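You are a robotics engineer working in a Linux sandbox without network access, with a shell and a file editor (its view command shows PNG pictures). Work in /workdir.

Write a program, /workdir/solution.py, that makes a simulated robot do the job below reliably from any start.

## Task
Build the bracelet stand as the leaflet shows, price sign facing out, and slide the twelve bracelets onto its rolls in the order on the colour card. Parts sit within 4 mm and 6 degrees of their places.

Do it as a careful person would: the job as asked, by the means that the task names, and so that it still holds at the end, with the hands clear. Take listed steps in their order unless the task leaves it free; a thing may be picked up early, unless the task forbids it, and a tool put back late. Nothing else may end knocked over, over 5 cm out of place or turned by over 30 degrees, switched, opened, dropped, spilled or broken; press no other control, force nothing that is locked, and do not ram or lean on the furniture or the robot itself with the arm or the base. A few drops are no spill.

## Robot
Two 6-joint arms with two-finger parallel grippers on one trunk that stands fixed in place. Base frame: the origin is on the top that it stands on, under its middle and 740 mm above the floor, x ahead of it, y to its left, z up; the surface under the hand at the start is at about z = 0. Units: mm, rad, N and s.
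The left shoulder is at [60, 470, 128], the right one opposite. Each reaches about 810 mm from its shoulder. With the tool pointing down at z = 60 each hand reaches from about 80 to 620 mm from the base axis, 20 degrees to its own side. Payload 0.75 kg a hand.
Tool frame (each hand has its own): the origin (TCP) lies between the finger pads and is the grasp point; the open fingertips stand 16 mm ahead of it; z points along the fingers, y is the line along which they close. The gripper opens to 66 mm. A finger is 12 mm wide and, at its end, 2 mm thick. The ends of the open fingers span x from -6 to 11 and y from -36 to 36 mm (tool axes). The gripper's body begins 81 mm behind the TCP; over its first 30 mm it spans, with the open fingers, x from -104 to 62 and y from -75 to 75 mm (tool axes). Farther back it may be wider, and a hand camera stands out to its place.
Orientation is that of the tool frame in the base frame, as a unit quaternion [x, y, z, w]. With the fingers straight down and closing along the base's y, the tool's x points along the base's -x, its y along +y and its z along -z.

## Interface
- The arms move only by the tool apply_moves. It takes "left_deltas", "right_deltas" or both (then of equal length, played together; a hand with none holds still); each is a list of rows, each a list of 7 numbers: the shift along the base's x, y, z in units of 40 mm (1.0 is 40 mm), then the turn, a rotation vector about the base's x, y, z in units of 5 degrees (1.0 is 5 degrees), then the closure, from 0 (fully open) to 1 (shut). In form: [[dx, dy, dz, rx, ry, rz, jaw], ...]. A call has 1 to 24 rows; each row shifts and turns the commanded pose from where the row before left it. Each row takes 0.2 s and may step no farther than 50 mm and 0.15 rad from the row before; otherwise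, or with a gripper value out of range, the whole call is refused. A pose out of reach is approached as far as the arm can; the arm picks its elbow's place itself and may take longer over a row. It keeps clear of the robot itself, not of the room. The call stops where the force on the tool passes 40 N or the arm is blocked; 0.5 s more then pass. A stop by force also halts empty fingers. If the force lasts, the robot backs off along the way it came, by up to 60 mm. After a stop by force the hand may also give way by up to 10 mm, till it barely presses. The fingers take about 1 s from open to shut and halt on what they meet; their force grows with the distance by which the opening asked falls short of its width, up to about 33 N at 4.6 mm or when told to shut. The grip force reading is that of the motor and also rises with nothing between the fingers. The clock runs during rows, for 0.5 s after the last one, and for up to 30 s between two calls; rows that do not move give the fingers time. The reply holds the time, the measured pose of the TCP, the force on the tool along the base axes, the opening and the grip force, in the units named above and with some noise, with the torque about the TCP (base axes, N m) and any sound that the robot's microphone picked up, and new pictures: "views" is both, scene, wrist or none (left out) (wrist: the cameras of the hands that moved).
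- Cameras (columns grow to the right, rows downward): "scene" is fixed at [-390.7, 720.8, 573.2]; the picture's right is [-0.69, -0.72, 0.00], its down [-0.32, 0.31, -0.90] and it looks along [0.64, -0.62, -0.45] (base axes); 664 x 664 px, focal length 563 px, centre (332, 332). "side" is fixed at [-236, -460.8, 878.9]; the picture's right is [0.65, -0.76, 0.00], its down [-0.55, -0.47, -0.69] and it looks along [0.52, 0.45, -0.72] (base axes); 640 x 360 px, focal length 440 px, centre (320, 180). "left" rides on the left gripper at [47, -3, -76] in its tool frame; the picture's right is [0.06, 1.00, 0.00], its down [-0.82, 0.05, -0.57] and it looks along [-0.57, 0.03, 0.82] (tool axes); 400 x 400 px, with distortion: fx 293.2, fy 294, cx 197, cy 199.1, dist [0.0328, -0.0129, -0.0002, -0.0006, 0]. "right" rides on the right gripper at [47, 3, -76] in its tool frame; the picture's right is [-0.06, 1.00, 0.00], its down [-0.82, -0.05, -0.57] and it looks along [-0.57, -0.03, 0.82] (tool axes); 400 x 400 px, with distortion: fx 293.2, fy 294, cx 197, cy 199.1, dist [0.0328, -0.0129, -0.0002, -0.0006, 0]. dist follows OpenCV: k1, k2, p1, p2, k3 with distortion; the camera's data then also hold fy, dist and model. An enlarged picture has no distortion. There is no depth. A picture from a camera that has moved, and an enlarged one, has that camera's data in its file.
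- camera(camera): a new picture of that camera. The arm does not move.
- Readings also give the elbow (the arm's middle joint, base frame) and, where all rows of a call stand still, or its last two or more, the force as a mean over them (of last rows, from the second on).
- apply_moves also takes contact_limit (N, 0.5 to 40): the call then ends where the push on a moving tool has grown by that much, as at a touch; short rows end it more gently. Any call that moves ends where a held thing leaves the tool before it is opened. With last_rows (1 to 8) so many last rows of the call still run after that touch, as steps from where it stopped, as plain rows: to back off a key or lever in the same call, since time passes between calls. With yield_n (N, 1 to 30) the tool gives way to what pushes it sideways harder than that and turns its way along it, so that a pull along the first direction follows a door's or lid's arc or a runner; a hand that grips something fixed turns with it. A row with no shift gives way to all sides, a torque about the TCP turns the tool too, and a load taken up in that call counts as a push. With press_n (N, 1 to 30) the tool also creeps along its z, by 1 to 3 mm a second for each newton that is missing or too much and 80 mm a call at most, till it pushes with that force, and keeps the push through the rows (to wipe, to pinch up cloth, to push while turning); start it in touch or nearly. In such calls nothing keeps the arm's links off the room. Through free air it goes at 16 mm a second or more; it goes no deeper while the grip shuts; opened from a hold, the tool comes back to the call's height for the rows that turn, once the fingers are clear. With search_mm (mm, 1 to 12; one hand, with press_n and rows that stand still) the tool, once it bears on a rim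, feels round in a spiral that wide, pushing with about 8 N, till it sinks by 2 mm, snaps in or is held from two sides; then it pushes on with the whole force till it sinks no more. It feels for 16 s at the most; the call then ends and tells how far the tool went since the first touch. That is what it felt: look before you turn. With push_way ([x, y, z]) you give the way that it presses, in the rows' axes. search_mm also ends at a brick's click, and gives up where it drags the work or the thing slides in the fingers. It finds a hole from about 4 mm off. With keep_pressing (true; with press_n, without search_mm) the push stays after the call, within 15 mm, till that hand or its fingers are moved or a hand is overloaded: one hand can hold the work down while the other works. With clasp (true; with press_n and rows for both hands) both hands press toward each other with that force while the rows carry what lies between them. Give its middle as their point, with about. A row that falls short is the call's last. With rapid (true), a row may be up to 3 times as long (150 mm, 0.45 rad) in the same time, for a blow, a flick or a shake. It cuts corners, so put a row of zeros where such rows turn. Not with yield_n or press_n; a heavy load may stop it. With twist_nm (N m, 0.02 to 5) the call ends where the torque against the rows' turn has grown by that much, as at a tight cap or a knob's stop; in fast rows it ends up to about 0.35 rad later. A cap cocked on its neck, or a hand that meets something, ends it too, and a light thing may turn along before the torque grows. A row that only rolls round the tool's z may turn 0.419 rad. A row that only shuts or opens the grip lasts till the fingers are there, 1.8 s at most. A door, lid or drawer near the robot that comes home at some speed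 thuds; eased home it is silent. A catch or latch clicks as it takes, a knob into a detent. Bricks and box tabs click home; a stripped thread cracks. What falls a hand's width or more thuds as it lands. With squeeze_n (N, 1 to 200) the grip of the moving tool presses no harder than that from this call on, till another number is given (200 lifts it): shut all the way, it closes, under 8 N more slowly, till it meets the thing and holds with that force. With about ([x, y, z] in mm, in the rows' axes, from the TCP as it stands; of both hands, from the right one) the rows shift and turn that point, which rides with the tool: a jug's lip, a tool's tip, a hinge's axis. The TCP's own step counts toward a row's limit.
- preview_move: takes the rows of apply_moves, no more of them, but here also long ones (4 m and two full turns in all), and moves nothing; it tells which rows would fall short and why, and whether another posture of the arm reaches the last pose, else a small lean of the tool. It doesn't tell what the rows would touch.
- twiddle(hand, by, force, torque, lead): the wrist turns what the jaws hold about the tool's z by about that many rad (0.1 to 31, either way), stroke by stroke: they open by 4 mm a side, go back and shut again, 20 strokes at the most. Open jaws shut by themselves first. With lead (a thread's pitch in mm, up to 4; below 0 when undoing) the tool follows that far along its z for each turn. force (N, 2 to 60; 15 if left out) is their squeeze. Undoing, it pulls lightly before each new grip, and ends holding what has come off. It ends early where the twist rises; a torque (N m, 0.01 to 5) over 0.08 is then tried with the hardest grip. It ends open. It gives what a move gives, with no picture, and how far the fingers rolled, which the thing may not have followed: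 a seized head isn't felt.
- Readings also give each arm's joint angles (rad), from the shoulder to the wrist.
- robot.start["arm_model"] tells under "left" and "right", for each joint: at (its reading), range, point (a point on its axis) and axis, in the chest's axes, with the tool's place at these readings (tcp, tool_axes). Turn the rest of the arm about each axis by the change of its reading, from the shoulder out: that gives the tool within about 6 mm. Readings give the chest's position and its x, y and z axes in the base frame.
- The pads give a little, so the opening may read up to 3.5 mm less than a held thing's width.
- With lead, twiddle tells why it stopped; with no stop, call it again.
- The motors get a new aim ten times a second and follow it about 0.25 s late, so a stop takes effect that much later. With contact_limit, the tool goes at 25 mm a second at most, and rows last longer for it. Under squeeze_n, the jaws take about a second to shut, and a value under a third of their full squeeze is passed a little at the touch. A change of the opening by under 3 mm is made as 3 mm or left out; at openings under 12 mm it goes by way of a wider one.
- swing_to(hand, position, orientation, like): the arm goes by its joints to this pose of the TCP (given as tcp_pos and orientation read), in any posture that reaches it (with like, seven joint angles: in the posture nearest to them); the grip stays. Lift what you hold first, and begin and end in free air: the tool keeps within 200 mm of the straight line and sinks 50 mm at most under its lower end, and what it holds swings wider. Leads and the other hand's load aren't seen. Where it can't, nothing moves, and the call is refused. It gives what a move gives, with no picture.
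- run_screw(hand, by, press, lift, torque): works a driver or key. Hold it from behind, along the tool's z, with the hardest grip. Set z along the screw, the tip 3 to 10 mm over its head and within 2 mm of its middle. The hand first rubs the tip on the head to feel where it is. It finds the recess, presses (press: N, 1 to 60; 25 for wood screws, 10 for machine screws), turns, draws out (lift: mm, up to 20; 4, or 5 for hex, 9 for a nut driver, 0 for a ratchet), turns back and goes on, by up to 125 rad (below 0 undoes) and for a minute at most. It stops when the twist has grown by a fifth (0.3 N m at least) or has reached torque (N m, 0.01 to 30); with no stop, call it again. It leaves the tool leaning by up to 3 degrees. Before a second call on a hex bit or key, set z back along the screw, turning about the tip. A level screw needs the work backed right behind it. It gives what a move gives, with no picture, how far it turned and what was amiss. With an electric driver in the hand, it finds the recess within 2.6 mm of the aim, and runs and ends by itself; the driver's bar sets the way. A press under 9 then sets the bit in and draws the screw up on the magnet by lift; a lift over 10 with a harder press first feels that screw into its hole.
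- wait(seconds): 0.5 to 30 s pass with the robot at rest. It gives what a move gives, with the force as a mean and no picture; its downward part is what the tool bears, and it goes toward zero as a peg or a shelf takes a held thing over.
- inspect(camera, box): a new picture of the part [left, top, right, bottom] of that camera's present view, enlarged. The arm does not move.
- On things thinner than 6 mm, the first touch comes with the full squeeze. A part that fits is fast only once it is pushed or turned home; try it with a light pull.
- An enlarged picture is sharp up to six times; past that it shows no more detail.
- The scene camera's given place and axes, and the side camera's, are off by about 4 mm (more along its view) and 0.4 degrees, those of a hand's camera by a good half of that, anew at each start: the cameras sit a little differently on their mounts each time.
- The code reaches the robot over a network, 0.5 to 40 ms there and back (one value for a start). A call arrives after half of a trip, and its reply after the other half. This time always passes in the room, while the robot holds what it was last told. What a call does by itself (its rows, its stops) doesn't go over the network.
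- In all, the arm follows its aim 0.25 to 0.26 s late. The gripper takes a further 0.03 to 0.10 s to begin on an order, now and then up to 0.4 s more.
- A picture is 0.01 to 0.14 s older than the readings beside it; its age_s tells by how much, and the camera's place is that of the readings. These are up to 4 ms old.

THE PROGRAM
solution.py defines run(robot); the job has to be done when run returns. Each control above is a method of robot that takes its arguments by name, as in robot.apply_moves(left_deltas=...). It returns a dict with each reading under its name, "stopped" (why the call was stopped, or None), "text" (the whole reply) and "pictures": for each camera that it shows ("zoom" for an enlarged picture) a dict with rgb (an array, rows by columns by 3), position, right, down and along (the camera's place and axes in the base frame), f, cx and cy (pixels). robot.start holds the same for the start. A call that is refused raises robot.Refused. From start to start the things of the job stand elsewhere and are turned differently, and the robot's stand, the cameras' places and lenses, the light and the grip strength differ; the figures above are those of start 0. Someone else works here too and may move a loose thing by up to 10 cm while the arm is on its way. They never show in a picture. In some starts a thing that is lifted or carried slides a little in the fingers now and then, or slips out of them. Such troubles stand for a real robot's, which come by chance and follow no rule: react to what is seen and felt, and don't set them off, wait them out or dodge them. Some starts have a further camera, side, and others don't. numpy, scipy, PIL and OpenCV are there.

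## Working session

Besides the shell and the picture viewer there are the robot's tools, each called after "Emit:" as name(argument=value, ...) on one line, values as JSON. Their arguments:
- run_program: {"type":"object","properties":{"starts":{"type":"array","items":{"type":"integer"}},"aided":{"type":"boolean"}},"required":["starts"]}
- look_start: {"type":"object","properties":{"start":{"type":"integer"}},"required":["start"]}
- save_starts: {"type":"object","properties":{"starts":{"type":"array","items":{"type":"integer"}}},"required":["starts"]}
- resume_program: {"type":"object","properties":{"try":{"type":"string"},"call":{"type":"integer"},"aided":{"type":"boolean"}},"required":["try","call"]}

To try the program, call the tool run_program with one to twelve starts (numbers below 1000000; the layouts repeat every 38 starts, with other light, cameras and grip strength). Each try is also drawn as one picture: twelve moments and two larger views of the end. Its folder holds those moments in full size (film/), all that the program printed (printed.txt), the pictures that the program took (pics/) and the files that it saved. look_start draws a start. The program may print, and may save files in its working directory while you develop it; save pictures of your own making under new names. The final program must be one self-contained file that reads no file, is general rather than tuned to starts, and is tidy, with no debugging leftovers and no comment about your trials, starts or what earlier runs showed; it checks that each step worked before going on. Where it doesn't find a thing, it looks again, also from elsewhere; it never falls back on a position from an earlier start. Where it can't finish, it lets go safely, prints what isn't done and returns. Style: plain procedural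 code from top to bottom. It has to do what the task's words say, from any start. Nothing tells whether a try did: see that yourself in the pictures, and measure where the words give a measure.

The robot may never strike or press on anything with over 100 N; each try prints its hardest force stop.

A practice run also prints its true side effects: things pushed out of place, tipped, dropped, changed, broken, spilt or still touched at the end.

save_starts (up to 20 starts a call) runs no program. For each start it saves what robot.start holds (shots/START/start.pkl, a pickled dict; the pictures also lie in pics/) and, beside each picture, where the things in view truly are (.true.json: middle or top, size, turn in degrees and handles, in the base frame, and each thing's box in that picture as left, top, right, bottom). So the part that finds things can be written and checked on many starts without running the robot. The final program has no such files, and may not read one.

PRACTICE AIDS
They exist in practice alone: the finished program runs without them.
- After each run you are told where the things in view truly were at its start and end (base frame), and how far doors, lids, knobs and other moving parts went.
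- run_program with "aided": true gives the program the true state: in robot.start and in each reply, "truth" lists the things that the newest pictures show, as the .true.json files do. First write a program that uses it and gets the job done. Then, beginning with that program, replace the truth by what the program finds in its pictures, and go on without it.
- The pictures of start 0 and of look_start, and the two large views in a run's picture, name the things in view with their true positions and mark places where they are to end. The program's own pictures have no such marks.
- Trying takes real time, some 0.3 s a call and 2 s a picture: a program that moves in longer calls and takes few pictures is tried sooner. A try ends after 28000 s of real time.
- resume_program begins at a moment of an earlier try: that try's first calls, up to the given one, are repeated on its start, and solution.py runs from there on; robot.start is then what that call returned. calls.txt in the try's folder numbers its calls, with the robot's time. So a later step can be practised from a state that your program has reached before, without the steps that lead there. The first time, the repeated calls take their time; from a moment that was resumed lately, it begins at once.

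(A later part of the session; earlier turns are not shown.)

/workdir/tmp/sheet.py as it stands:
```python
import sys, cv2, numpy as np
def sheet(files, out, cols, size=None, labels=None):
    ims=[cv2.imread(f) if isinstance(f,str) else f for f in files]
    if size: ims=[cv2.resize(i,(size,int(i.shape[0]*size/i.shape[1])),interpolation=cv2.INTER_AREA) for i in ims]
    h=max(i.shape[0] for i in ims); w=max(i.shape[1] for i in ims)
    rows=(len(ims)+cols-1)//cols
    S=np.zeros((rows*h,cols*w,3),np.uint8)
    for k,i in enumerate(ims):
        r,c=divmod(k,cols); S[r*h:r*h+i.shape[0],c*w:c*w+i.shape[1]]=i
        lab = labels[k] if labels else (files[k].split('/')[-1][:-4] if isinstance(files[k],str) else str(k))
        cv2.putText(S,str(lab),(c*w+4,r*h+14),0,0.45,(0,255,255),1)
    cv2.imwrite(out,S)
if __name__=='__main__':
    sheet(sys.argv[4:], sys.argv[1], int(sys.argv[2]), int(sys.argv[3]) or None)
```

```bash
cd /workdir; cat src/e_*.py src/f_*.py src/g_*.py src/h_*.py
```

```text
# ---------------------------------------------------------------- calibration

def calibrate_mount(hand, pictures):
    """Finds where the camera sits on the hand from where the open fingers show."""
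    spread = np.array([3, 2, 3.5, 1e-4, 1e-4, 1e-4])
    for narrowing in (1, 0.2):
        found = []
        for picture in pictures:
            view = dict(picture, pose=CAMERA_MOUNT[hand], free=np.pad(np.ones_like(picture['free'])[4:-4, 4:-4], 4))
            for side in (-1, 1):
                corners = finger_points(picture['gap'], side)
                points = np.linspace(corners[:-1], corners[1:], 22)[1:-1].reshape(-1, 3)
                ways = np.tile(unit(np.diff(corners, axis=0)), (20, 1))
                inside = pixel_values(view['free'], project(view, points)[0])
                contrast, jacobian, pitch, _, _ = edge_profiles(view, points[inside], ways[inside], np.zeros(3), spread * narrowing)
                found.append((contrast, jacobian, np.full(inside.sum(), pitch)))
        contrast, jacobian, pitch = (np.concatenate(column) for column in zip(*found))
        step = best_step(contrast / (contrast + 60), jacobian, spread * narrowing, (0, spread))
        step = polish(contrast, jacobian, pitch, step, (0, spread))[0]
        CAMERA_MOUNT[hand] = frame(-step[:3]) @ CAMERA_MOUNT[hand]


def sight_base(picture):
    """The base's pose as one picture has it, and by how much its openings favour it over the half-turned one."""
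    if 'base' not in picture:
        picture['base'] = None, 0
        enough = (paint(picture, 'walnut') * picture['free']).sum() > 5000
        pose = find('base', [picture], known=[], spread=(8, 8, 15, 3, 3, 5), level=False) if enough else None
        if pose is not None and in_sight(picture, apply(pose, corners_of(*PARTS['base'][0][:3])), []).mean() > 0.6:
            ways = [{'kind': 'base', 'colour': None, 'pose': pose @ turn(Z, angle)} for angle in (0, np.pi)]
            fits = [align([way], [picture], (3, 3, 5, 1.5, 1.5, 1.5), []) for way in ways]
            k = int(fits[1][1] > fits[0][1])
            if fits[k][1] > 0.7:
                picture['base'] = inv(picture['pose']) @ fits[k][0] @ ways[k]['pose'], fits[k][1] - fits[1 - k][1]
    return picture['base']


def calibrate_joints(pictures):
    """Finds the errors of the joint readings that make all views of the base agree. Gives the base's pose."""
    sightings = [picture for picture in pictures if sight_base(picture)[1] > 0.05]
    if not sightings:
        return None
    start = np.array([place_of(picture['pose'] @ picture['base'][0]) for picture in sightings])
    start = start[np.argmax(np.cos(start[:, 2] - start[:, 2:]) @ [picture['base'][1] for picture in sightings])]
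    sightings = [picture for picture in sightings if np.cos(place_of(picture['pose'] @ picture['base'][0])[2] - start[2]) > 0.8]

    def misfit(values):
        pose = on_table(start + values[:3] * (1, 1, DEG), RESTS['base'][0])
        errors = dict(zip(HANDS, values[3:].reshape(2, 6) * DEG))
        seen = np.array([forward(picture['hand'], picture['joints'] + errors[picture['hand']])
                         @ CAMERA_MOUNT[picture['hand']] @ picture['base'][0] for picture in sightings])
        return np.r_[(difference(pose, seen) / np.repeat([1.5, 0.45 * DEG], 3)).ravel(), values[3:] / np.tile(np.repeat([1, 3], 3), 2)]

    values = least_squares(misfit, np.zeros(15), loss='soft_l1', max_nfev=25, ftol=1e-4).x
    JOINT_ERROR.update(zip(HANDS, values[3:].reshape(2, 6) * DEG))
    for picture in pictures:
        picture['pose'] = forward(picture['hand'], picture['joints'] + JOINT_ERROR[picture['hand']]) @ CAMERA_MOUNT[picture['hand']]
    LOG('calibrated', [sum(p['hand'] == h for p in sightings) for h in HANDS], values.round(1), np.median(abs(misfit(values))).round(2))
    return on_table(start + values[:3] * (1, 1, DEG), RESTS['base'][0])


# ---------------------------------------------------------------- moving

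WALL = 690
LIMITS = {'floor': 0, 'wall': WALL}


def call(control, **arguments):
    reply = getattr(ROBOT, control)(**arguments)
    READINGS.update({name: value for name, value in reply.items() if name.startswith(HANDS)})
    for thing in THINGS:
        if thing['hand']:
            thing['pose'] = tool_pose(thing['hand']) @ thing['grip']
    return reply


def held_by(hand):
    return next((thing for thing in THINGS if thing['hand'] == hand), None)


def clearance(hand, q, in_hand, things, mind_other=True):
    """For each row of joint angles, the least distance of the arm from things, table, wall and other arm."""
    centres, radii = arm_balls(hand, q, in_hand)
    room = np.minimum(centres[..., 2] - LIMITS['floor'], LIMITS['wall'] - centres[..., 0]) - radii
    for thing in things:
        near = ((centres - thing['pose'][:3, 3]) ** 2).sum(-1) < (radius_of(thing['kind']) + radii + 30) ** 2
        if near.any():
            room[near] = np.minimum(room[near], distance_to(thing, centres[near]) - np.broadcast_to(radii, near.shape)[near])
    if mind_other:
        theirs, their_radii = present_balls(other(hand))
        mine, big = radii > 9, their_radii > 9
        apart = cdist(centres[:, mine].reshape(-1, 3), theirs[big]) - their_radii[big]
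        room[:, mine] = np.minimum(room[:, mine], apart.min(1).reshape(len(q), -1) - radii[mine] - 15)
    return room.min(1).clip(max=30)


def carried_balls(hand):
    """The gripper's balls and points on what it holds."""
    balls, thing = hand_balls(gap(hand)), held_by(hand)
    for form, centre, half, _ in PARTS[thing['kind']] if thing else ():
        corners = corners_of(form, centre, half)
        points = apply(thing['grip'], np.vstack([corners, (corners + np.roll(corners, 1, 0)) / 2, (corners + centre) / 2]))
        balls = np.vstack([balls, np.c_[points, np.zeros(len(points))]])
    return balls


def leg(hand, start, end, pace=1.0):
    """Joint angles for each row of a move that is straight in the joints and eases in and out."""
    poses = forward(hand, np.linspace(start, end, 21))
    steps = difference(poses[:-1], poses[1:])
    longest = max(norm(steps[:, :3], axis=1).max() / 44, norm(steps[:, 3:], axis=1).max() / 0.13)
    share = np.linspace(0, 1, int(20 * longest * 1.35 / pace) + 2)[1:]
    return start + np.outer(share - 0.35 * np.sin(2 * np.pi * share) / (2 * np.pi), end - start)


def route(hand, goal, margin=22):
    """A path in joint angles that keeps clear of everything, or None. Trees of free legs grow from both ends."""
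    balls, things = carried_balls(hand), all_but(held_by(hand))
    ends = np.array([joints(hand), goal])
    tools, tight = forward(hand, ends), clearance(hand, ends, balls, things)

    def is_clear(a, b):
        path = np.vstack([a, leg(hand, a, b, 0.4)])
        away = cdist(forward(hand, path)[:, :3, 3], tools[:, :3, 3]) + 30 * cdist(path, ends)
        return (clearance(hand, path, balls, things) >= np.minimum((tight - 2 + 0.15 * away).min(1), margin)).all()

    trees = [[[end]] for end in ends]
    for attempt in range(500):
        own, far = trees[attempt % 2], trees[1 - attempt % 2]
        branch = own[-1 if attempt < 10 else RANDOM.integers(len(own))]
        if attempt > 0:
            shift = 50 * Z if attempt < 10 else RANDOM.normal(30 * Z, 50)
            step = inverse(hand, frame(shift) @ forward(hand, branch[-1]))
            if attempt >= 10 and attempt % 3 or joint_room(step) < 0 or np.abs(step - branch[-1]).max() > 0.8:
                step = branch[-1] + RANDOM.uniform(0, 0.6) * (HOME[hand] - branch[-1]) + RANDOM.normal(0, 0.15, 6)
            if joint_room(step) < 0 or not is_clear(branch[-1], step):
                continue
            branch = branch + [step]
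            own.append(branch)
        nearest = min(far, key=lambda twig: norm(twig[-1] - branch[-1]) - 0.1 * len(twig))
        if is_clear(branch[-1], nearest[-1]):
            stops, legs = (branch + nearest[::-1])[::-1 if attempt % 2 else 1], []
            while len(stops) > 1:
                k = next(k for k in range(len(stops) - 1, 0, -1) if k == 1 or is_clear(stops[0], stops[k]))
                legs.append(leg(hand, stops[0], stops[k]))
                stops = stops[k:]
            return np.vstack(legs)
    return None


def play(paths, rest=0, in_touch=False, **options):
    """Sends the hands along paths of joint angles; tells whether they got to the end.

    In free air the rows count from where a hand is read to be, in touch from where it was last aimed.
    Each joint is aimed ahead by its trail while it moves, and is relieved of that at the end.
    """
    rows, count = {}, max(len(path) + 2 * bool(len(path)) for path in paths.values()) + rest
    for hand, path in paths.items():
        stops = np.vstack([AIM[hand] if in_touch else joints(hand), np.reshape(path, (-1, 6))])
        AIM[hand] = stops[-1] if len(path) else AIM.get(hand)
        aims = stops + TRAIL * np.clip(np.diff(stops, axis=0, prepend=stops[:1]) / 0.0007, -1, 1)
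        poses = forward(hand, np.vstack([aims, aims[-1], [stops[-1]] * count])[:count + 1] - JOINT_ERROR[hand])
        steps = difference(poses[:-1], poses[1:]) / np.repeat([40, 5 * DEG], 3)
        rows[hand + '_deltas'] = np.c_[steps.round(6), np.full(count, JAW[hand])].tolist()
    for first in range(0, count, 24):
        reply = call('apply_moves', **{name: part[first:first + 24] for name, part in rows.items()}, **options)
        if reply['stopped']:
            LOG('stopped:', reply['stopped'])
            return False
    return True


def travel(hand, goal):
    """Moves an arm through free air."""
    path = route(hand, goal)
    if path is None:
        raise Setback('no free way for the %s arm' % hand)
    follow(hand, path)


def follow(hand, path):
    if not play({hand: path}):
        raise Setback('the %s arm was stopped on its way' % hand)


def straight(hand, start, goals, speed):
    """Joint angles for each row of a move of the tool along straight lines; speed is in mm a row."""
    poses = [forward(hand, start)]
    for goal in goals:
        step = difference(poses[-1], goal)
        count = int(max(norm(step[:3]) / speed, norm(step[3:]) / min(0.06, speed / 150))) + 1
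        poses += list(motion_about(poses[-1][:3, 3], np.outer(np.arange(1, count + 1) / count, step)) @ poses[-1])
    path = inverse(hand, np.array(poses))
    if joint_room(path[1:]).min() < -0.14 or np.abs(np.diff(path, axis=0)).max() > 1:
        raise Setback('the %s arm cannot reach' % hand)
    return path[1:]


def move(hand, *goals, speed=20, in_touch=False, **options):
    path = straight(hand, AIM[hand] if in_touch else joints(hand), goals, speed)
    if not play({hand: path}, in_touch=in_touch, **options):
        raise Setback('the %s hand was stopped' % hand)


def ease(hand):
    """Takes the push off a hand that was aimed beyond what it touches."""
    move(hand, tool_pose(hand), speed=8, in_touch=True)


def settle(hand, goal, way, tolerance=0.5):
    """Brings the tool to a pose with every joint arriving as it will go on when the tool moves along way."""
    q = inverse(hand, goal)
    run_up = 0.006 * np.sign(inverse(hand, frame(10 * way) @ goal) - q)
    for _ in range(5):
        play({hand: [q - run_up, q - run_up, q - run_up / 2, q]})
        miss = difference(tool_pose(hand), goal)
        LOG('   settle', miss[:3].round(1), (miss[3:] / DEG).round(1))
        if norm(miss[:3]) + 40 * norm(miss[3:]) < tolerance:
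            return


def set_jaw(hand, opening, **options):
    JAW[hand] = float(np.clip(1 - opening / 66, 0, 1))
    if opening == 0 or abs(gap(hand) - opening) > 2:
        play({hand: []}, rest=4, **options)


def view_from(hand, camera):
    """What is needed to tell which points a hand's camera would show from a pose."""
    view = {'pose': camera, 'f': 293, 'centre': np.array([198, 199]), 'hand': hand, 'gap': gap(hand),
            'rgb': np.empty((400, 400, 0)), 'balls': present_balls(other(hand))}
    return dict(view, free=free_pixels(view))


def look(hand, points=None):
    """A picture from a hand's camera; with points, an enlarged one of the part that holds them."""
    if points is None:
        return develop(hand, call('camera', camera=hand)['pictures'][hand])
    pixels = project(view_from(hand, tool_pose(hand) @ CAMERA_MOUNT[hand]), points)[0].clip(0, 399)
    half = int(np.clip(np.ptp(pixels, axis=0).max() / 2 + 15, 50, 199))
    left, top = (np.clip((pixels.min(0) + pixels.max(0)) / 2, half, 399 - half) - half).astype(int).tolist()
    return develop(hand, call('inspect', camera=hand, box=[left, top, left + 2 * half, top + 2 * half])['pictures']['zoom'])


def camera_poses(target, distance, heading, pitch, roll):
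    """Poses of a camera that looks at a target; pitch counts down from level, and roll 0 has the sky at the bottom."""
    heading, pitch, roll, distance = np.broadcast_arrays(heading, pitch, roll, distance)
    return (frame(target) @ turn(Z, heading) @ turn(Y, 90 * DEG + pitch) @ turn(Z, 90 * DEG + roll)
            @ frame(-np.multiply.outer(distance, Z)))


def survey_joints(hand, bearing, out, pitch, height):
    """The posture in which the camera hangs at a height, out from the shoulder, and looks outward and down."""
    heading = bearing * DEG * (1 if hand == 'right' else -1)
    tool = turn(Z, heading) @ turn(Y, (125 + pitch) * DEG)
    place = SHOULDER[hand] * (1, 1, 0) + (out * np.cos(heading), out * np.sin(heading), height)
    return inverse(hand, frame(place) @ tool @ frame(-CAMERA_MOUNT[hand][:3, 3]))


HOME = {hand: survey_joints(hand, 0, 190, 62, 380) for hand in HANDS}


def go_home(hand):
    if np.abs(joints(hand) - HOME[hand]).max() > 0.15:
        travel(hand, HOME[hand])


def viewpoints(hand, target, distances, pitches):
    """Postures, clear of everything, from which the camera has a target in the free half of its view."""
    grid = np.meshgrid(distances, np.arange(0, 360, 20) * DEG, np.array(pitches) * DEG, np.arange(0, 360, 45) * DEG)
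    cameras = camera_poses(target, *[axis.ravel() for axis in grid]) @ turn(X, -10 * DEG)
    q = inverse(hand, cameras @ inv(CAMERA_MOUNT[hand]))
    able = (joint_room(q) > 0.1) & (np.abs(q[:, 3]) < 2)
    q, cameras = q[able], cameras[able]
    clear = clearance(hand, q, carried_balls(hand), all_but(held_by(hand))) > 24 if len(q) else []
    return q[clear], cameras[clear]


# ---------------------------------------------------------------- getting to know the table

# Bearing toward the middle, distance out, pitch and height of the views over the table.
SURVEYS = ([(68, 250, 72, 350), (48, 170, 72, 350), (20, 170, 72, 350), (-12, 170, 72, 350),
            (-3, 340, 62, 350), (22, 340, 62, 350), (45, 340, 62, 350)],
           [(58, 330, 76, 340), (85, 230, 72, 350), (35, 140, 78, 330), (0, 140, 78, 330), (-40, 170, 72, 350),
            (8, 410, 70, 350), (34, 410, 70, 350)])
STOCK = ([('card', None), ('leaflet', None), ('full holder', None)] + [('roll', None), ('rack', None)] * 2
         + [('bracelet', colour) for colour in COLOURS] * 2 + [('sign', None)])


def survey(views):
    """Pictures of the table from both hands, high above everything on it."""
    pictures = []
    for hand in HANDS if len(THINGS) > 3 else ():
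        go_home(hand)
        set_jaw(hand, 66)
    for view in views:
        play({hand: leg(hand, joints(hand), survey_joints(hand, *view)) for hand in HANDS})
        pictures += [look(hand) for hand in HANDS]
    play({hand: leg(hand, joints(hand), HOME[hand]) for hand in HANDS})
    return pictures


def base_views(hand, centre, count):
    """Pictures of the base from postures that differ as much as they can."""
    postures, pictures = viewpoints(hand, centre, (290, 380), (45, 60, 75, 88))[0], []
    chosen = [HOME[hand]]
    for _ in range(min(count, len(postures))):
        chosen.append(postures[cdist(postures, chosen, 'seuclidean', V=[0.3, 0.5, 0.5, 1, 0.5, 3]).min(1).argmax()])
    for q in sorted(chosen[1:], key=lambda q: q[5]):
        if route(hand, q) is not None:
            travel(hand, q)
            pictures.append(look(hand))
    go_home(hand)
    return pictures


def get_bearings():
    """Calibrates cameras and arms, and finds the base. Gives the pictures taken."""
    add_thing('trunk', LYING)
    for hand in HANDS:
        add_thing('foot', frame(SHOULDER[hand] * (1, 1, 0) + 10 * Z) @ LYING)
    play({hand: leg(hand, joints(hand), joints(hand) + (0, -0.2, 0.05, 0, 0, 0)) for hand in HANDS})
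    pictures = survey(SURVEYS[0])
    for hand in HANDS:
        own = [picture for picture in pictures if picture['hand'] == hand]
        measure_table_tint(hand, own)
        calibrate_mount(hand, own[:4])
    for picture in pictures:
        picture['pose'] = forward(picture['hand'], picture['joints']) @ CAMERA_MOUNT[picture['hand']]
        picture['free'] = free_pixels(picture)
    pose = calibrate_joints(pictures)
    LIMITS.update(floor=175, wall=620)
    for hand in HANDS:
        pictures += base_views(hand, pose[:3, 3], 6)
    LIMITS.update(floor=0, wall=WALL)
    add_thing('base', calibrate_joints(pictures))
    return pictures


def take_stock(pictures):
    for kind, colour in STOCK:
        pose = find(kind, pictures, colour)
        LOG('found', kind, colour, None if pose is None else pose[:3, 3].round())
        if pose is not None:
            for part, place in IN_HOLDER.items() if kind == 'full holder' else [(kind, (0, 0, 0))]:
                add_thing(part, pose @ frame(place), colour)


# ---------------------------------------------------------------- choosing a grasp

STAND_OFF = 60
LIFT = 45 * Z


def grasp(point, closing, pointing, tilt, depth, width, dislike=0.0):
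    """A way to hold a thing: the tool's pose in the thing's frame, tilted about the line of closing."""
    pose = frame(point)
    pose[:3, :3] = np.c_[np.cross(closing, pointing), closing, pointing]
    return {'pose': pose @ turn(Y, tilt * DEG) @ frame((-2.5, 0, -depth)), 'width': width, 'dislike': dislike}


def post_grasps(heights):
    return [grasp(height * Z, Y, -Z, tilt, 4, 22, abs(abs(tilt) - 35) / 40 + rank * 0.3)
            for rank, height in enumerate(heights) for tilt in (0, 20, -20, 35, -35, 50, -50, 65, -65, 80, -80)]


GRASPS = {
    'short post': post_grasps((5, 18)),
    'tall post': post_grasps((5, 30, 55)),
    'roll': [grasp(2 * Z, Y, -Z, tilt, 4, 42, abs(tilt) / 45) for tilt in range(-45, 46, 15)]
    + [grasp(x * X, (0, np.cos(spin), np.sin(spin)), (0, np.sin(spin), -np.cos(spin)), tilt, 7, 36, 3)
       for x in (-34, 34) for tilt in (-25, 0, 25) for spin in np.arange(8) * 45 * DEG],
    'bracelet': [grasp(3.5 * np.cos(tilt * DEG) * X, Y, -X, tilt, 9, 55, abs(abs(tilt) - 25) / 45 + (tilt > 0) * 0.7)
                 for tilt in range(-90, 91, 15)]
    + [grasp(4 * X + 26 * Y, Y, -X, tilt, 10, 3, 4) for tilt in (-40, -20, 0, 20, 40)],
    'sign': [grasp(14 * Z, side * X, -Z, tilt, 11, 60, abs(tilt) / 90) for side in (-1, 1) for tilt in range(-60, 61, 15)]
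    + [grasp(12 * Z, side * Y, -Z, tilt, 8, 16, 1) for side in (-1, 1) for tilt in (-45, -20, 0, 20, 45)],
}
# The turns after which a thing looks and fits as before.
QUARTERS = turn(Z, np.arange(4) * 90 * DEG)
SPINS = turn(X, np.arange(24) * 15 * DEG)
SYMMETRY = {'short post': QUARTERS, 'tall post': QUARTERS, 'roll': QUARTERS[::2], 'sign': QUARTERS[:1],
            'bracelet': np.concatenate([SPINS, QUARTERS[2] @ SPINS])}


def opening_for(width):
    return min(66, width + 20)


def effort(hand, tools, width, carry, things):
    """How awkward it is to grip or let go at tool poses; the load comes or goes along carry."""
    cost = np.full(len(tools), np.inf)
    shares = np.array([0, 0.25, 0.6, 1])[:, None, None]
    empty, loaded = (inverse(hand, ways) for ways in (tools @ frame(-STAND_OFF * shares * Z), frame(shares * carry) @ tools))
    both = np.concatenate([empty, loaded])
    room = joint_room(both).min(0)
    able = (room > 0) & (np.ptp(both, axis=0).max(1) < 1.3)
    if able.any():
        clear = np.minimum(*[clearance(hand, q[:, able].reshape(-1, 6), hand_balls(opening), things, False).reshape(4, -1).min(0)
                             for q, opening in ((empty, opening_for(width)), (loaded, width + 4))])
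        q = empty[0, able]
        cost[able] = (np.where(clear > 0.5, 4 / (clear.clip(0.5) + 1), np.inf) + 5 * (0.45 - room[able]).clip(0)
                      + 0.15 * np.abs(q[:, 3]) + 0.1 * np.abs(q[:, 5]))
    return cost


def best_grasp(hand, thing, lift, place, carry):
    """The cheapest way for a hand to take a thing and bring it to a place: its cost and the grasp."""
    turns, best = SYMMETRY[thing['kind']], (np.inf, None)
    others = all_but(thing, held_by(hand))
    for option in sorted(GRASPS[thing['kind']], key=lambda option: option['dislike']):
        balls = hand_balls(option['width'] + 4)
        if option['dislike'] > best[0] or (distance_to(dict(thing, pose=inv(option['pose'])), balls[:, :3]) < balls[:, 3]).any():
            continue
        taking = effort(hand, thing['pose'] @ turns @ option['pose'], option['width'], lift, others)
        cost = option['dislike'] + taking.min()
        if cost < best[0]:
            cost += effort(hand, place @ turns @ option['pose'], option['width'], carry, others).min()
        if cost < best[0]:
            best = cost, dict(option, pose=turns[taking.argmin()] @ option['pose'])
    return best
```

```bash
cd /workdir; cat src/i_*.py src/j_*.py
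```

```text
# ---------------------------------------------------------------- keeping track of things

ON_TABLE = (10, 10, 1, 0.5, 0.5, 5)
# What tells a thing's sides apart: the turns that leave its outline as it is, points on its mark and beside
# it, the way they face, and how much brighter the mark is.
MARKS = {'sign': (np.array([np.eye(4), *turn(np.eye(3), np.pi)]), [(x, -8, 12) for x in range(-20, 21, 4)],
                  [(x, -8, -10) for x in range(-20, 21, 4)], -Y, 1),
         'roll': (turn(X, np.arange(4) * 90 * DEG), [(x, y, -21) for x in (-4, 0, 4) for y in (-4, 0, 4)],
                  [(x, y, -21) for x in (-4, 0, 4) for y in (-14, 14)], -Z, -1)}


def the(kind):
    return next(thing for thing in THINGS if thing['kind'] == kind)


def name_of(thing):
    return ' '.join(filter(None, (thing['colour'], thing['kind'])))


def points_in(thing):
    spots = paint_spots(thing['kind'], thing['colour'])
    return apply(thing['pose'], np.vstack([cloud for name, cloud in spots.items() if name != 'bare']))


def set_pose(thing, pose):
    if thing['kind'] == 'base':
        for part in THINGS:
            part['pose'] = pose @ inv(thing['pose']) @ part['pose'] if part['fitted'] else part['pose']
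    thing['pose'] = pose
    if thing['hand']:
        thing['grip'] = inv(tool_pose(thing['hand'])) @ pose


def refit(thing, pictures, spread, guesses=None):
    """Corrects a thing's pose if the pictures show its edges and its paint near it, or near one of the guesses."""
    best, others = (0.6, None), all_but(thing)
    for guess in [thing['pose']] if guesses is None else guesses:
        motion, share, doubt = align([dict(thing, pose=guess)], pictures, spread, others)
        points, values = points_in(dict(thing, pose=motion @ guess)), [0]
        for picture in pictures:
            own = np.max([paint(picture, name) for name in paints_of(thing)], 0)
            values += list(pixel_values(own, project(picture, points)[0])[in_sight(picture, points, others)])
        LOG('   refit', name_of(thing), difference(guess, motion @ guess) / np.repeat([1, DEG], 3), 'share %.2f paint %.2f doubt %.2f' % (share, np.mean(values), doubt))
        if share > best[0] and (np.mean(values) > 0.45 or thing['kind'] == 'holder'):
            best = share, motion @ guess
    if best[1] is not None:
        set_pose(thing, best[1])
    return best[1] is not None


def steady(picture, things):
    """The picture with its camera's pose corrected so that it shows the things where they are known to be."""
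    for reach in (5, 12):
        motion, share, doubt = align(things, [picture], (reach, reach, reach, 1.5, 1.5, reach / 3), all_but(*things))
        LOG('   camera', difference(things[0]['pose'], motion @ things[0]['pose']) / np.repeat([1, DEG], 3), 'share %.2f doubt %.2f' % (share, doubt))
        if share > 0.65:
            return dict(picture, pose=inv(motion) @ picture['pose'])
    SHOW(picture, 'unsteady')
    the('base')['lost'] = True
    raise Setback('the stand is not where it was')


def orient(thing, pictures):
    """Turns a thing's pose so that its mark is on the side that shows it. Tells whether no other side could have it."""
    turns, mark, beside, facing, brighter = MARKS[thing['kind']]
    votes = np.zeros(len(turns))
    for k, pose in enumerate(thing['pose'] @ turns):
        for picture in pictures:
            points = [apply(pose, cloud) for cloud in (mark, beside)]
            seen = [in_sight(picture, cloud, all_but(thing)) for cloud in points]
            if unit(picture['pose'][:3, 3] - pose[:3, 3]) @ pose[:3, :3] @ facing > 0.25 and min(map(np.mean, seen)) > 0.4:
                light = [np.median(pixel_values(picture['rgb'][..., 1], project(picture, cloud[shown])[0])) + 5
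                         for cloud, shown in zip(points, seen)]
                votes[k] += np.clip(brighter * np.log(light[0] / light[1]) - 0.35, -0.35, 0.35)
    LOG('   orient', votes)
    set_pose(thing, thing['pose'] @ turns[votes.argmax()])
    return votes.max() > 0 or (votes < 0).sum() > 1


def view_things(hand, groups, distances, pitches, unlike=()):
    """Takes a hand's camera to where it sees most of each group of points; a group comes with the thing it lies in."""
    target = np.mean([points.mean(0) for points, _ in groups], 0)
    q, cameras = viewpoints(hand, target, distances, pitches)
    cost = 0.06 * norm((q - joints(hand)) * (2, 2, 2, 1, 1, 0.7), axis=1) + norm(cameras[:, :3, 3] - target, axis=1) / 1500
    for picture in unlike:
        cost += 1.5 * (unit(cameras[:, :3, 3] - target) @ unit(picture['pose'][:3, 3] - target) - 0.3).clip(0)
    view, ranked = view_from(hand, np.eye(4)), []
    for k in np.argsort(cost)[:150]:
        if len(ranked) < 4 or cost[k] < sorted(ranked)[3][0]:
            seen = [in_sight(dict(view, pose=cameras[k]), points, all_but(thing)).mean() for points, thing in groups]
            ranked.append((cost[k] + 1.5 * (1 - min(seen)) + 0.5 * (1 - np.mean(seen)), k))
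    for _, k in sorted(ranked)[:4]:
        path = route(hand, q[k])
        if path is not None:
            return follow(hand, path)
    raise Setback('the %s hand finds no place to look from' % hand)


def free_hand(point):
    """The empty hand that is nearer to a point; the other one makes room."""
    hand = min(HANDS, key=lambda hand: norm(SHOULDER[hand] - point) + 1000 * (held_by(hand) is not None))
    go_home(other(hand))
    return hand


def search(thing, guesses=()):
    """Finds a thing that has moved: at the guessed poses, around where it was, or anywhere on the table."""
    print('Looking for the', name_of(thing))
    around, pictures = thing['pose'][:3, 3] * (1, 1, 0) + RANDOM.normal(0, 45, (40, 3)) * (1, 1, 0) + 35 * Z, []
    hand = free_hand(around.mean(0))
    for attempt in range(5):
        if attempt < 3:
            view_things(hand, [(around, thing)], (300, 360), (50, 65, 80), pictures)
            pictures.append(look(hand))
        else:
            pictures += survey(SURVEYS[attempt - 3])
        SHOW(pictures[-1], 'search')
        if len(guesses) and attempt < 2 and refit(thing, pictures[-1:], (5, 5, 5, 2, 2, 4), guesses):
            break
        if thing['kind'] == 'base':
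            poses = [picture['pose'] @ picture['base'][0] for picture in pictures[-14:] if sight_base(picture)[1] > 0.05]
            pose = on_table(place_of(poses[0]), RESTS['base'][0]) if poses else None
        else:
            pose = find(thing['kind'], pictures, thing['colour'], all_but(thing))
        if pose is not None:
            set_pose(thing, pose)
            break
    else:
        raise Setback('the %s is nowhere to be seen' % name_of(thing))
    thing['lost'] = False


def locate(thing, hand):
    """Looks afresh at a loose thing and at what lies around it."""
    go_home(other(hand))
    pictures = []
    for _ in range(3):
        view_things(hand, [(points_in(thing), thing)], (230, 290), (40, 55) if pictures else (55, 70, 82), pictures)
        picture = look(hand)
        pictures.append(picture)
        for near in all_but(thing) if len(pictures) == 1 else ():
            if near['kind'] in LOOSE and not near['fitted'] and distance_to(near, thing['pose'][None, :3, 3]) < 120:
                if in_sight(picture, points_in(near), all_but(near)).mean() > 0.6 and not refit(near, [picture], ON_TABLE):
                    pose = find(near['kind'], [picture], near['colour'], all_but(near))
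                    near['pose'] = near['pose'] if pose is None else pose
        if not refit(thing, [picture], ON_TABLE):
            SHOW(picture, 'missed')
            thing['lost'] = True
            raise Setback('the %s is not where it was' % name_of(thing))
        SHOW(picture, 'locate')
        if thing['kind'] not in MARKS or orient(thing, [picture]):
            return


def measure(hand, things):
    """Measures things on or over the base from two sides. Tells whether the pictures show them all."""
    base, pictures = the('base'), []
    groups = [(points_in(thing), thing) for thing in things]
    groups.append((apply(base['pose'], RANDOM.uniform(-1, 1, (30, 3)) * (70, 105, 0) + 16 * Z), None))
    for _ in range(2):
        view_things(hand, groups, (220, 280, 360), (28, 38, 50), pictures)
        pictures.append(steady(look(hand, np.vstack([points for points, _ in groups])), [base]))
    go_home(hand)
    shown = [refit(thing, pictures, (6, 6, 6, 5, 5, 4) if thing['hand'] else (2, 2, 3, 1.5, 1.5, 3)) for thing in things]
    if things[-1]['kind'] in MARKS and shown[-1]:
        orient(things[-1], pictures)
    SHOW(pictures[0], 'measure')
    SHOW(pictures[1], 'measure')
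    return all(shown)


# ---------------------------------------------------------------- taking and letting go

SQUEEZE = {'bracelet': 14}
# Where a hand that is in among things has to go, in a straight line, before it can travel.
WAY_OUT = {}


def tool_for(thing, pose):
    """The pose of the tool at which the thing that it holds has a given pose."""
    return pose @ inv(thing['grip'])


def take(hand, thing, option, lift):
    """Looks at a thing from close by, grips it and lifts it."""
    go_home(other(hand))
    set_jaw(hand, opening_for(option['width']))
    travel(hand, inverse(hand, thing['pose'] @ option['pose'] @ frame(-STAND_OFF * Z)))
    picture, known = look(hand), thing['pose']
    shown = refit(thing, [picture], (4, 4, 3, 1, 1, 3))
    SHOW(picture, 'take')
    seen, thing['pose'] = thing['pose'], known
    if not shown:
        raise Setback('the %s is not where it was' % name_of(thing))
    goal = seen @ option['pose']
    WAY_OUT[hand] = goal @ frame(-STAND_OFF * Z)
    move(hand, goal @ frame(-STAND_OFF / 2 * Z))
    move(hand, goal @ frame(-5 * Z), speed=10)
    if norm(difference(tool_pose(hand), goal)[:3]) > 11:
        raise Setback('the fingers met something beside the %s' % name_of(thing))
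    move(hand, goal, speed=5)
    LOG('   at grasp', difference(tool_pose(hand), goal)[:3], 'dislike', option['dislike'])
    set_jaw(hand, 0, squeeze_n=SQUEEZE.get(thing['kind'], 200))
    LOG('   gripped', gap(hand), READINGS[hand + '_gripper_force'])
    if not max(option['width'] - 6, 0.5) < gap(hand) < option['width'] + 2.5:
        set_jaw(hand, opening_for(option['width']))
        raise Setback('the fingers did not close on the %s as they should' % name_of(thing))
    thing.update(hand=hand, fitted=False, width=gap(hand), grip=inv(tool_pose(hand)) @ seen)
    WAY_OUT[hand] = frame(lift) @ tool_pose(hand)
    leave(hand)


def leave(hand):
    if hand in WAY_OUT:
        move(hand, WAY_OUT.pop(hand), speed=12)


def let_go(thing):
    hand, thing['hand'] = thing['hand'], None
    set_jaw(hand, opening_for(thing['width']))
    WAY_OUT[hand] = tool_pose(hand) @ frame(-STAND_OFF * Z)
    leave(hand)


def recover():
    """Gets the hands out from among the things, and notes what they have lost."""
    for hand in HANDS:
        for action in (lambda: play({hand: []}, rest=4), lambda: leave(hand)):
            thing = held_by(hand)
            try:
                action()
            except Setback:
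                pass
            if thing and gap(hand) < max(thing['width'] - 8, 0.5):
                print('The', name_of(thing), 'has slipped out.')
                thing.update(hand=None, lost=True)


def best_plan(things, lift, place, carry):
    """Cost, hand, thing and grasp for bringing one of the things to a place; each hand prefers its own side."""
    plans = []
    for hand in HANDS:
        for thing in things:
            cost, option = best_grasp(hand, thing, lift, place, carry)
            plans.append((min(cost, 99) + norm(thing['pose'][:3, 3] - SHOULDER[hand]) / 100, hand, thing, option))
    return min(plans, key=lambda plan: plan[0])


def free_spots(thing):
    """Poses on the table, clear of all else, where a thing could be put down; the nearer ones first."""
    places = RANDOM.uniform((130, -330, -np.pi), (520, 330, np.pi), (1500, 3))
    rests = PUT_DOWN[thing['kind']]
    poses = on_table(places, rests[RANDOM.integers(len(rests), size=len(places))])
    points = apply(poses, np.vstack([corners_of(*part[:3]) for part in PARTS[thing['kind']]]))
    room = np.min([distance_to(near, points * (1, 1, 0) + 10 * Z).min(1) for near in all_but(thing)], 0)
    order = np.argsort(np.abs(places[:, 1]) + 0.3 * norm(places[:, :2] - thing['pose'][:2, 3], axis=1) - 4 * room.clip(max=45))
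    return poses[order][room[order] > 18]


def put_down(thing, spot):
    """Lowers a held thing until the table bears it."""
    hand = thing['hand']
    spot = easiest(thing, spot, LIFT)
    WAY_OUT.pop(hand, None)
    travel(hand, inverse(hand, tool_for(thing, frame(LIFT) @ spot)))
    WAY_OUT[hand] = tool_pose(hand)
    for height in (20, 10, *range(7, -12, -2)):
        move(hand, tool_for(thing, frame(height * Z) @ spot), speed=8)
        if height < 10 and thing['pose'][2, 3] - spot[2, 3] - height > 2.5:
            break
    let_go(thing)
    thing['pose'] = spot


def easiest(thing, place, carry):
    """Of the poses in which a held thing fills a place, the one that suits the arm best."""
    ways = place @ SYMMETRY[thing['kind']]
    costs = effort(thing['hand'], tool_for(thing, ways), thing['width'], carry, all_but(thing))
    return ways[costs.argmin()] if costs.min() < np.inf else None


def shift(thing, lift, place, carry):
    """Puts a thing down where a hand can take it as it must be held for its place."""
    print('Moving the', name_of(thing), 'to a handier spot.')
    home, hand = thing['pose'], thing['hand']
    for spot in free_spots(thing)[:120]:
        plan = None if hand else best_plan([thing], lift, spot, LIFT)
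        if easiest(thing, spot, LIFT) is not None if hand else plan[3]:
            thing['pose'] = spot
            usable = best_plan([thing], LIFT, place, carry)[3]
            thing['pose'] = home
            if usable:
                if not hand:
                    take(plan[1], thing, plan[3], lift)
                if easiest(thing, spot, LIFT) is not None:
                    return put_down(thing, spot)
                raise Setback('the %s lies badly in the hand' % name_of(thing))
    raise Setback('the %s is out of reach' % name_of(thing))
```

```bash
cd /workdir; cat src/k_*.py; echo ------; cat tmp/hooks.py tmp/e6.py tmp/build.py tmp/h.py tmp/last.sh
```

```text
# ---------------------------------------------------------------- fitting the parts

DEPTH = 20
TENON = 17
PEGS = {'short post': np.array([11, 11, 51]), 'tall post': np.array([11, 11, 88.5]), 'sign': np.array([30, 8, 22.5])}
SOCKETS = {'short post': -35, 'tall post': 65, 'sign': -85}
CORNERS = np.array([(1, 1), (1, -1), (-1, 1), (-1, -1)])
# Along a roll: the bracelets' places from left to right, and where one is held before it goes on.
STATIONS = (-72, -50, -28, 28, 50, 72)
ENTRY = 122
HANG = BORE - 18
TURN_ALLOWED = {'short post': 5, 'tall post': 5, 'sign': 5, 'roll': 2.5, 'bracelet': 4.5}


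def place_for(job):
    """Where a job's part belongs, and the way from there out into the open."""
    base = the('base')['pose']
    if job['kind'] in PEGS:
        return base @ frame((0, SOCKETS[job['kind']], 15 - DEPTH + PEGS[job['kind']][2])), LIFT
    seat = job['seat']
    if job['kind'] == 'roll':
        top = apply(seat['pose'], [(PEGS[seat['kind']][2] - TENON + 21) * Z])[0]
        return frame(top - base[:3, 3]) @ base, LIFT
    outward = np.sign(job['station']) * unit(base[:3, 0] @ seat['pose'][:3, 0] * seat['pose'][:3, 0])
    return frame(abs(job['station']) * outward) @ seat['pose'], (ENTRY - abs(job['station'])) * outward


def misplacement(thing, job):
    """By how many mm and degrees a thing is off its place."""
    place, _ = place_for(job)
    if thing['kind'] == 'bracelet':
        offset = apply(inv(place), [thing['pose'][:3, 3] + HANG * Z])[0]
        return max(abs(offset[0]), norm(offset[1:]) - 3), np.arccos(min(1, abs(thing['pose'][:3, 0] @ place[:3, 0]))) / DEG
    steps = difference(place @ SYMMETRY[thing['kind']], thing['pose'])
    return norm(steps[0, :3]), norm(steps[:, 3:], axis=1).min() / DEG


def lower(thing, goal, slack, speed=3):
    """Moves a held thing to a pose, and checks that nothing holds it up."""
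    move(thing['hand'], tool_for(thing, goal), speed=speed)
    LOG('   lower', difference(goal, thing['pose']) / np.repeat([1, DEG], 3), READINGS[thing['hand'] + '_ft_force'])
    if thing['pose'][2, 3] - goal[2, 3] > slack:
        ease(thing['hand'])
        raise Setback('the %s does not go in' % name_of(thing))


def cocked(place, half, corner, share, inward, height):
    """The pose of a peg that leans, by a share, so that one corner of its foot leads; that corner is
    a height above its place and moved inward from it."""
    lean = np.arctan(1.75 / half[:2]) * corner * share
    tip = np.r_[corner, -1] * half
    return place @ frame(tip + np.r_[-inward * corner, height], (-lean[1], lean[0], 0)) @ frame(-tip)


def set_peg(thing, job):
    """Dips one corner of a post or the sign into its socket, slides it into the socket's corner and rights it."""
    hand, half, place = thing['hand'], PEGS[thing['kind']], easiest(thing, *place_for(job))
    leaning = tool_for(thing, np.array([cocked(place, half, corner, 1, 0, DEPTH) for corner in CORNERS]))
    corner = CORNERS[(effort(hand, leaning, thing['width'], 25 * Z, all_but(thing)).clip(max=99) - joint_room(inverse(hand, leaning))).argmin()]
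    travel(hand, inverse(hand, tool_for(thing, cocked(place, half, corner, 1, 2.5, DEPTH + 22))))
    for _ in range(3):
        before = thing['pose']
        if not measure(other(hand), [thing]):
            raise Setback('the %s does not show in the hand' % name_of(thing))
        if norm(difference(before, thing['pose'])[3:]) > 60 * DEG:
            raise Setback('the %s is the wrong way round' % name_of(thing))
        change = difference(before, thing['pose'])
        move(hand, tool_for(thing, cocked(place, half, corner, 1, 2.5, DEPTH + 11)), speed=6)
        if norm(change[3:]) < 8 * DEG:
            break
    WAY_OUT[hand] = frame(15 * Z) @ tool_pose(hand)
    settle(hand, tool_for(thing, cocked(place, half, corner, 1, 2.5, DEPTH + 3)), -Z, 1.5)
    lower(thing, cocked(place, half, corner, 1, 2.5, DEPTH - 2.5), 9, 2.5)
    lower(thing, cocked(place, half, corner, 1, -1.5, DEPTH - 3), 9, 2)
    move(hand, tool_for(thing, cocked(place, half, corner, 0.3, -0.8, DEPTH - 6)), speed=3, in_touch=True)
    WAY_OUT[hand] = tool_for(thing, frame(LIFT) @ place)
    for height, slack in ((DEPTH - 9, 6.5), (6, 7), (1, 6)):
        lower(thing, frame(height * Z) @ place, slack)
    let_go(thing)
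    thing['pose'] = place
    return measure(hand, [thing])


def set_roll(roll, job):
    """Lowers a roll onto the tenon of its post."""
    hand, post = roll['hand'], job['seat']
    travel(hand, inverse(hand, tool_for(roll, frame((TENON + 22) * Z) @ easiest(roll, *place_for(job)))))
    for _ in range(3):
        before = roll['pose']
        if not measure(other(hand), [post, roll]):
            raise Setback('the roll and its post do not show')
        place = easiest(roll, *place_for(job))
        if place is None or norm(difference(place, roll['pose'])[3:]) > 60 * DEG:
            raise Setback('the roll is the wrong way round')
        change = difference(before, roll['pose'])
        move(hand, tool_for(roll, frame((TENON + 11) * Z) @ place), speed=6)
        if norm(change[3:]) < 8 * DEG:
            break
    WAY_OUT[hand] = tool_for(roll, frame(LIFT) @ place)
    settle(hand, tool_for(roll, frame((TENON + 3) * Z) @ place), -Z, 1.0)
    for height, slack in ((TENON - 3, 9), (TENON - 7, 5), (5, 6), (0.5, 5)):
        lower(roll, frame(height * Z) @ place, slack)
    let_go(roll)
    roll['pose'] = place
    return measure(hand, [post, roll])


def sight_bracelet(hand, ring, roll):
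    """Measures a bracelet against its roll with the camera of the hand that brings it."""
    around = [thing for thing in THINGS if thing['fitted'] and norm((thing['pose'] - roll['pose'])[:2, 3]) < 85]
    picture = steady(look(hand), sorted(around, key=lambda thing: thing is not roll))
    shown = refit(ring, [picture], (5, 5, 5, 5, 5, 5) if ring['hand'] else (2, 2, 2, 3, 3, 3))
    SHOW(picture, 'bracelet')
    return shown


def thread(ring, job):
    """Slides a bracelet along its roll without touching it, and hangs it at its place."""
    hand, roll = ring['hand'], job['seat']
    place, carry = place_for(job)
    place, outward = easiest(ring, place, carry), unit(carry)
    travel(hand, inverse(hand, tool_for(ring, frame(carry) @ place)))
    for _ in range(4):
        if not sight_bracelet(hand, ring, roll):
            raise Setback('the %s does not show in the hand' % name_of(ring))
        miss = difference(ring['pose'], frame(carry) @ place)
        move(hand, tool_for(ring, frame(carry - 10 * outward) @ place), speed=8)
        if norm(miss[3:]) < 10 * DEG:
            break
    WAY_OUT[hand] = tool_for(ring, frame(carry) @ place)
    move(hand, tool_for(ring, frame(12 * outward) @ place), speed=8)
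    LOG('   threaded', difference(frame(12 * outward) @ place, ring['pose'])[:3])
    if not sight_bracelet(hand, ring, roll) or (ring['pose'] - place)[:3, 3] @ outward > 22:
        raise Setback('the %s does not go onto the roll' % name_of(ring))
    move(hand, tool_for(ring, frame(4 * outward - 2 * Z) @ place), speed=4)
    for _ in range(5):
        move(hand, tool_for(ring, frame(-(HANG - 1.5) * Z) @ place), speed=3)
        LOG('   hung', apply(inv(place), [ring['pose'][:3, 3]])[0])
        if abs((ring['pose'] - place)[:3, 3] @ outward) < 0.8:
            break
    let_go(ring)
    ring['pose'] = frame(-HANG * Z) @ place
    return sight_bracelet(hand, ring, roll)


def landings(thing, job):
    """Where on the stand a part may have come to rest."""
    place, carry = place_for(job)
    if distance_to(thing, place[None, :3, 3]) > norm(carry) + 40:
        return []
    if thing['kind'] == 'bracelet':
        return [frame(unit(carry) * step - HANG * Z) @ place for step in np.arange(0, 92 - abs(job['station']), 8)]
    return [place]


def fetch(job):
    """Takes the job's part, or the handier of two alike, so that it can be brought to its place."""
    place, carry = place_for(job)
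    parts = [thing for thing in THINGS if (thing['kind'], thing['colour']) == (job['kind'], job['colour']) and not thing['fitted']]
    _, hand, thing, _ = best_plan([job['part']] if 'part' in job else parts, LIFT, place, carry)
    job['part'] = thing
    on_stand = misplacement(thing, job)[0] < norm(carry) - 20
    if not on_stand:
        locate(thing, hand)
    lift = carry + HANG * Z if on_stand else LIFT
    _, hand, _, option = best_plan([thing], lift, place, carry)
    if option is None:
        return shift(thing, lift, place, carry)
    take(hand, thing, option, lift)


def do(job):
    """Works at one step until the pictures show its part in its place. Gives that part."""
    fit = {'roll': set_roll, 'bracelet': thread}.get(job['kind'], set_peg)
    setbacks = 0
    for attempt in range(14):
        try:
            if the('base')['lost']:
                search(the('base'))
            thing = job.get('part')
            if thing and thing['lost']:
                search(thing, landings(thing, job))
            if thing and not thing['hand']:
                off, turned = misplacement(thing, job)
                LOG('   off by %.1f mm %.1f deg' % (off, turned))
                if off < 2.5 + 0.3 * setbacks and turned < TURN_ALLOWED[thing['kind']] + 0.3 * setbacks:
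                    thing['fitted'] = True
                    return thing
            if not (thing and thing['hand']):
                fetch(job)
            elif easiest(thing, *place_for(job)) is None or job.get('tries') == 3:
                job['tries'] = 0
                shift(thing, LIFT, *place_for(job))
            else:
                job['tries'] = job.get('tries', 0) + 1
                thing['lost'] = not fit(thing, job)
        except Setback as setback:
            print('Trying again:', setback)
            LOG('SETBACK', setback)
            setbacks += 1
            recover()
    raise Setback('the %s could not be fitted' % name_of(job))
------


import sys, builtins, pickle, time, traceback, os
np.set_printoptions(precision=2, suppress=True, linewidth=170)
_OUT = open('out.txt', 'w'); _N = [0, 0]; _T0 = time.time(); TRUTH = {}; _KEEP = []
def LOG(*a): builtins.print('[%d]' % _N[0], *a, file=_OUT, flush=True)
def SHOW(pic, tag, things=None):
    im = pic['rgb'][..., ::-1].clip(0, 255).astype(np.uint8).copy(); eye = pic['pose'][:3, 3]
    for t in (THINGS if things is None else things):
        if t['kind'] in ('trunk', 'foot'): continue
        P, W = edge_points(t, eye, max(.5, 5 * norm(t['pose'][:3, 3] - eye) / pic['f'])); s = in_sight(pic, P, THINGS)
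        for u in project(pic, P[s])[0]: cv2.circle(im, tuple(np.int32(u * 16)), 8, (0, 255, 0), -1, cv2.LINE_AA, 4)
    _N[1] += 1; cv2.imwrite('v%03d_%s.jpg' % (_N[1], tag.replace(' ', '_')), im, [cv2.IMWRITE_JPEG_QUALITY, 88]); LOG('   view', _N[1], tag)
def print(*a): LOG('PRINT', *a)
_call = call
def call(control, **a):
    r = _call(control, **a); _N[0] += 1
    if r.get('truth'): TRUTH['now'] = r['truth']
    if 'out of reach' in r['text'] or 'heard' in r['text'] or 'sound' in r['text']:
        LOG('TEXT', [l for l in r['text'].split('\n') if 'out of reach' in l or 'heard' in l or 'sound' in l])
    return r
def truth(name, near=None):
    c = [t for t in TRUTH.get('now', []) if name in t['name']]
    if near is not None: c = sorted(c, key=lambda t: norm(np.array(t['centre']) - near))[:1]
    return [(t['centre'], t['yaw'], t.get('tilt')) for t in c]
def dump(name='state.pkl'):
    pickle.dump(dict(THINGS=THINGS, JOINT_ERROR=JOINT_ERROR, CAMERA_MOUNT=CAMERA_MOUNT, TABLE_TINT=TABLE_TINT, JAW=JAW, AIM=AIM, READINGS=READINGS, N=_N[0]), open(name, 'wb'))
_run = run
def run(robot):
    try: _run(robot)
    except Exception: LOG(traceback.format_exc()); builtins.print(traceback.format_exc()[-600:])
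    dump(); LOG('real time', round(time.time() - _T0), 'cpu', round(time.process_time()))
def restore(path):
    S = pickle.load(open(path, 'rb'))
    THINGS[:] = S['THINGS']; _N[0] = S['N']
    for t in THINGS: t.setdefault('lost', False)
    for k, v in S.items():
        if k not in ('THINGS', 'N', 'READINGS'): globals()[k].update(v)
def begin(robot, path=None):
    global ROBOT
    ROBOT = robot; READINGS.update({k: v for k, v in robot.start.items() if k.startswith(HANDS)})
    if path: restore(path)
def kind_of(kind): return [t for t in THINGS if t['kind'] == kind]
_align = align; _REC = []; _PIC = {}
def align(things, pictures, spread, others=None):
    res = _align(things, pictures, spread, others)
    if sys._getframe(1).f_code.co_name in ('refit', 'steady'):
        for p in pictures:
            if id(p['rgb']) not in _PIC: _PIC[id(p['rgb'])] = p['rgb'], p['rgb'].clip(0, 255).round().astype(np.uint8)
        _REC.append(dict(N=_N[0], things=[dict(t) for t in things], others=[dict(t) for t in others], spread=spread, res=res, tint=dict(TABLE_TINT),
                         pictures=[dict(p, rgb=_PIC[id(p['rgb'])][1], paints={}) for p in pictures]))
    return res
_run2 = run
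def run(robot):
    _run2(robot); pickle.dump(_REC, open('aligns.pkl', 'wb'))
def run(robot):
    begin(robot, '/workdir/runs/009_start13/s1.pkl')
    order = 'teal orange yellow red green purple red purple green yellow teal orange'.split()
    for level, kind in enumerate(('short post', 'tall post')):
        LOG('==', kind); post = do({'kind': kind, 'colour': None}); dump('s%d.pkl' % _N[0])
        LOG('== roll'); roll = do({'kind': 'roll', 'colour': None, 'seat': post}); dump('s%d.pkl' % _N[0])
        for k in (2, 3, 1, 4, 0, 5):
            LOG('== ring', order[6 * level + k], STATIONS[k]); do({'kind': 'bracelet', 'colour': order[6 * level + k], 'seat': roll, 'station': STATIONS[k]}); dump('s%d.pkl' % _N[0])
            if k == 3: return
"""build.py [final | test file]: assemble solution.py"""
import sys,glob,re
s=''.join(open(f).read() for f in sorted(glob.glob('/workdir/src/*.py')))
if len(sys.argv)>1 and sys.argv[1]=='final':
    s=''.join(l for l in s.splitlines(True) if not re.match(r'\s*(LOG|SHOW|dump)\(',l))
else:
    if len(sys.argv)>1: s+='\n\n'+open(sys.argv[1]).read()
    s+=open('/workdir/tmp/hooks.py').read()
compile(s,'solution.py','exec'); open('/workdir/solution.py','w').write(s); print(len(s.splitlines()),'lines')
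import sys,pickle,glob,time,json
sys.path.insert(0,'/workdir/tmp')
from sheet import sheet
LOG=SHOW=lambda *a,**k:None
for _f in sorted(glob.glob('/workdir/src/*.py')): exec(compile(open(_f).read(),_f,'exec'))
np.set_printoptions(precision=2,suppress=True,linewidth=170)
def overlay(pic,things=None,scale=1,col=(0,255,0),crop=None):
    im=cv2.resize(pic['rgb'][...,::-1].clip(0,255).astype(np.uint8),None,fx=scale,fy=scale,interpolation=cv2.INTER_CUBIC)
    eye=pic['pose'][:3,3]
    for t in (THINGS if things is None else things):
        P,W=edge_points(t,eye,max(.5,3*norm(t['pose'][:3,3]-eye)/pic['f'])); s=in_sight(pic,P,THINGS+[t])
        for u in project(pic,P[s])[0]: cv2.circle(im,tuple(np.int32(((u+.5)*scale-.5)*16)),6,col,-1,cv2.LINE_AA,4)
    return im
def truth_things(T):
    out=[]
    for t in T:
        n=t['name']; c=np.array(t['centre'],float); M=frame(c)@turn(Z,t['yaw']*DEG)
        k='base' if 'base' in n else 'short post' if 'short' in n else 'tall post' if 'tall' in n else 'roll' if 'roll' in n else 'bracelet' if 'bracelet' in n else None
        if k=='bracelet' and c[2]<15: M=M@turn(Y,np.pi/2)
        if k: out.append((k,M))
    return out
RUNS=['007_start13']+['008_start%d'%n for n in (0,2,43,9,49,12,17,56)]
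def load(run):
    L=pickle.load(open(f'/workdir/runs/{run}/log.pkl','rb')); return L
def pics_of(L,tags=('survey','calib')):
    out=[]
    for e in L:
        if e['tag'] in tags and e.get('pictures'):
            READINGS.update(e)
            for h in HANDS:
                if h in e['pictures']: out.append(dict(develop(h,e['pictures'][h]),tag=e['tag']))
    return out
PC={'red':(0,0,255),'orange':(0,128,255),'yellow':(0,255,255),'green':(0,200,0),'teal':(255,255,0),'purple':(255,0,200),'walnut':(60,40,150),'oak':(60,140,190),'velvet':(150,0,0),'pale':(255,255,255)}
def paintview(p):
    im=sum(paint(p,k)[...,None]*np.array(c) for k,c in PC.items())
    return (im*p['free'][...,None]+40*~p['free'][...,None]).clip(0,255).astype(np.uint8)
def recs(run):
    R=pickle.load(open(glob.glob(f'/workdir/runs/{run}*/aligns.pkl')[0],'rb'))
    for r in R:
        r['pictures']=[dict(p,rgb=p['rgb'].astype(np.float32),paints={}) for p in r['pictures']]
    return R
def replay(r,jitter=0,spread=None):
    TABLE_TINT.update(r['tint']); THINGS[:]=r['others']+r['things']
    return align(r['things'],r['pictures'],r['spread'] if spread is None else spread,r['others'])
def dif(r,motion):
    P=r['things'][0]['pose']; return difference(P,motion@P)/np.repeat([1,DEG],3)
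def view_rec(r,motion,scale=1):
    THINGS[:]=r['others']+[dict(t,pose=motion@t['pose']) for t in r['things']]
    return [overlay(p,THINGS[len(r['others']):],scale) for p in r['pictures']]
def state(run,name='state.pkl'):
    S=pickle.load(open(glob.glob(f'/workdir/runs/{run}*/{name}')[0],'rb')); THINGS[:]=S['THINGS']
    for k,v in S.items():
        if k not in('THINGS','N'): globals()[k].update(v)
    return S
#!/bin/bash
d=$(ls -d /workdir/runs/* | tail -1); echo $d; cut -c1-${1:-170} $d/out.txt
```

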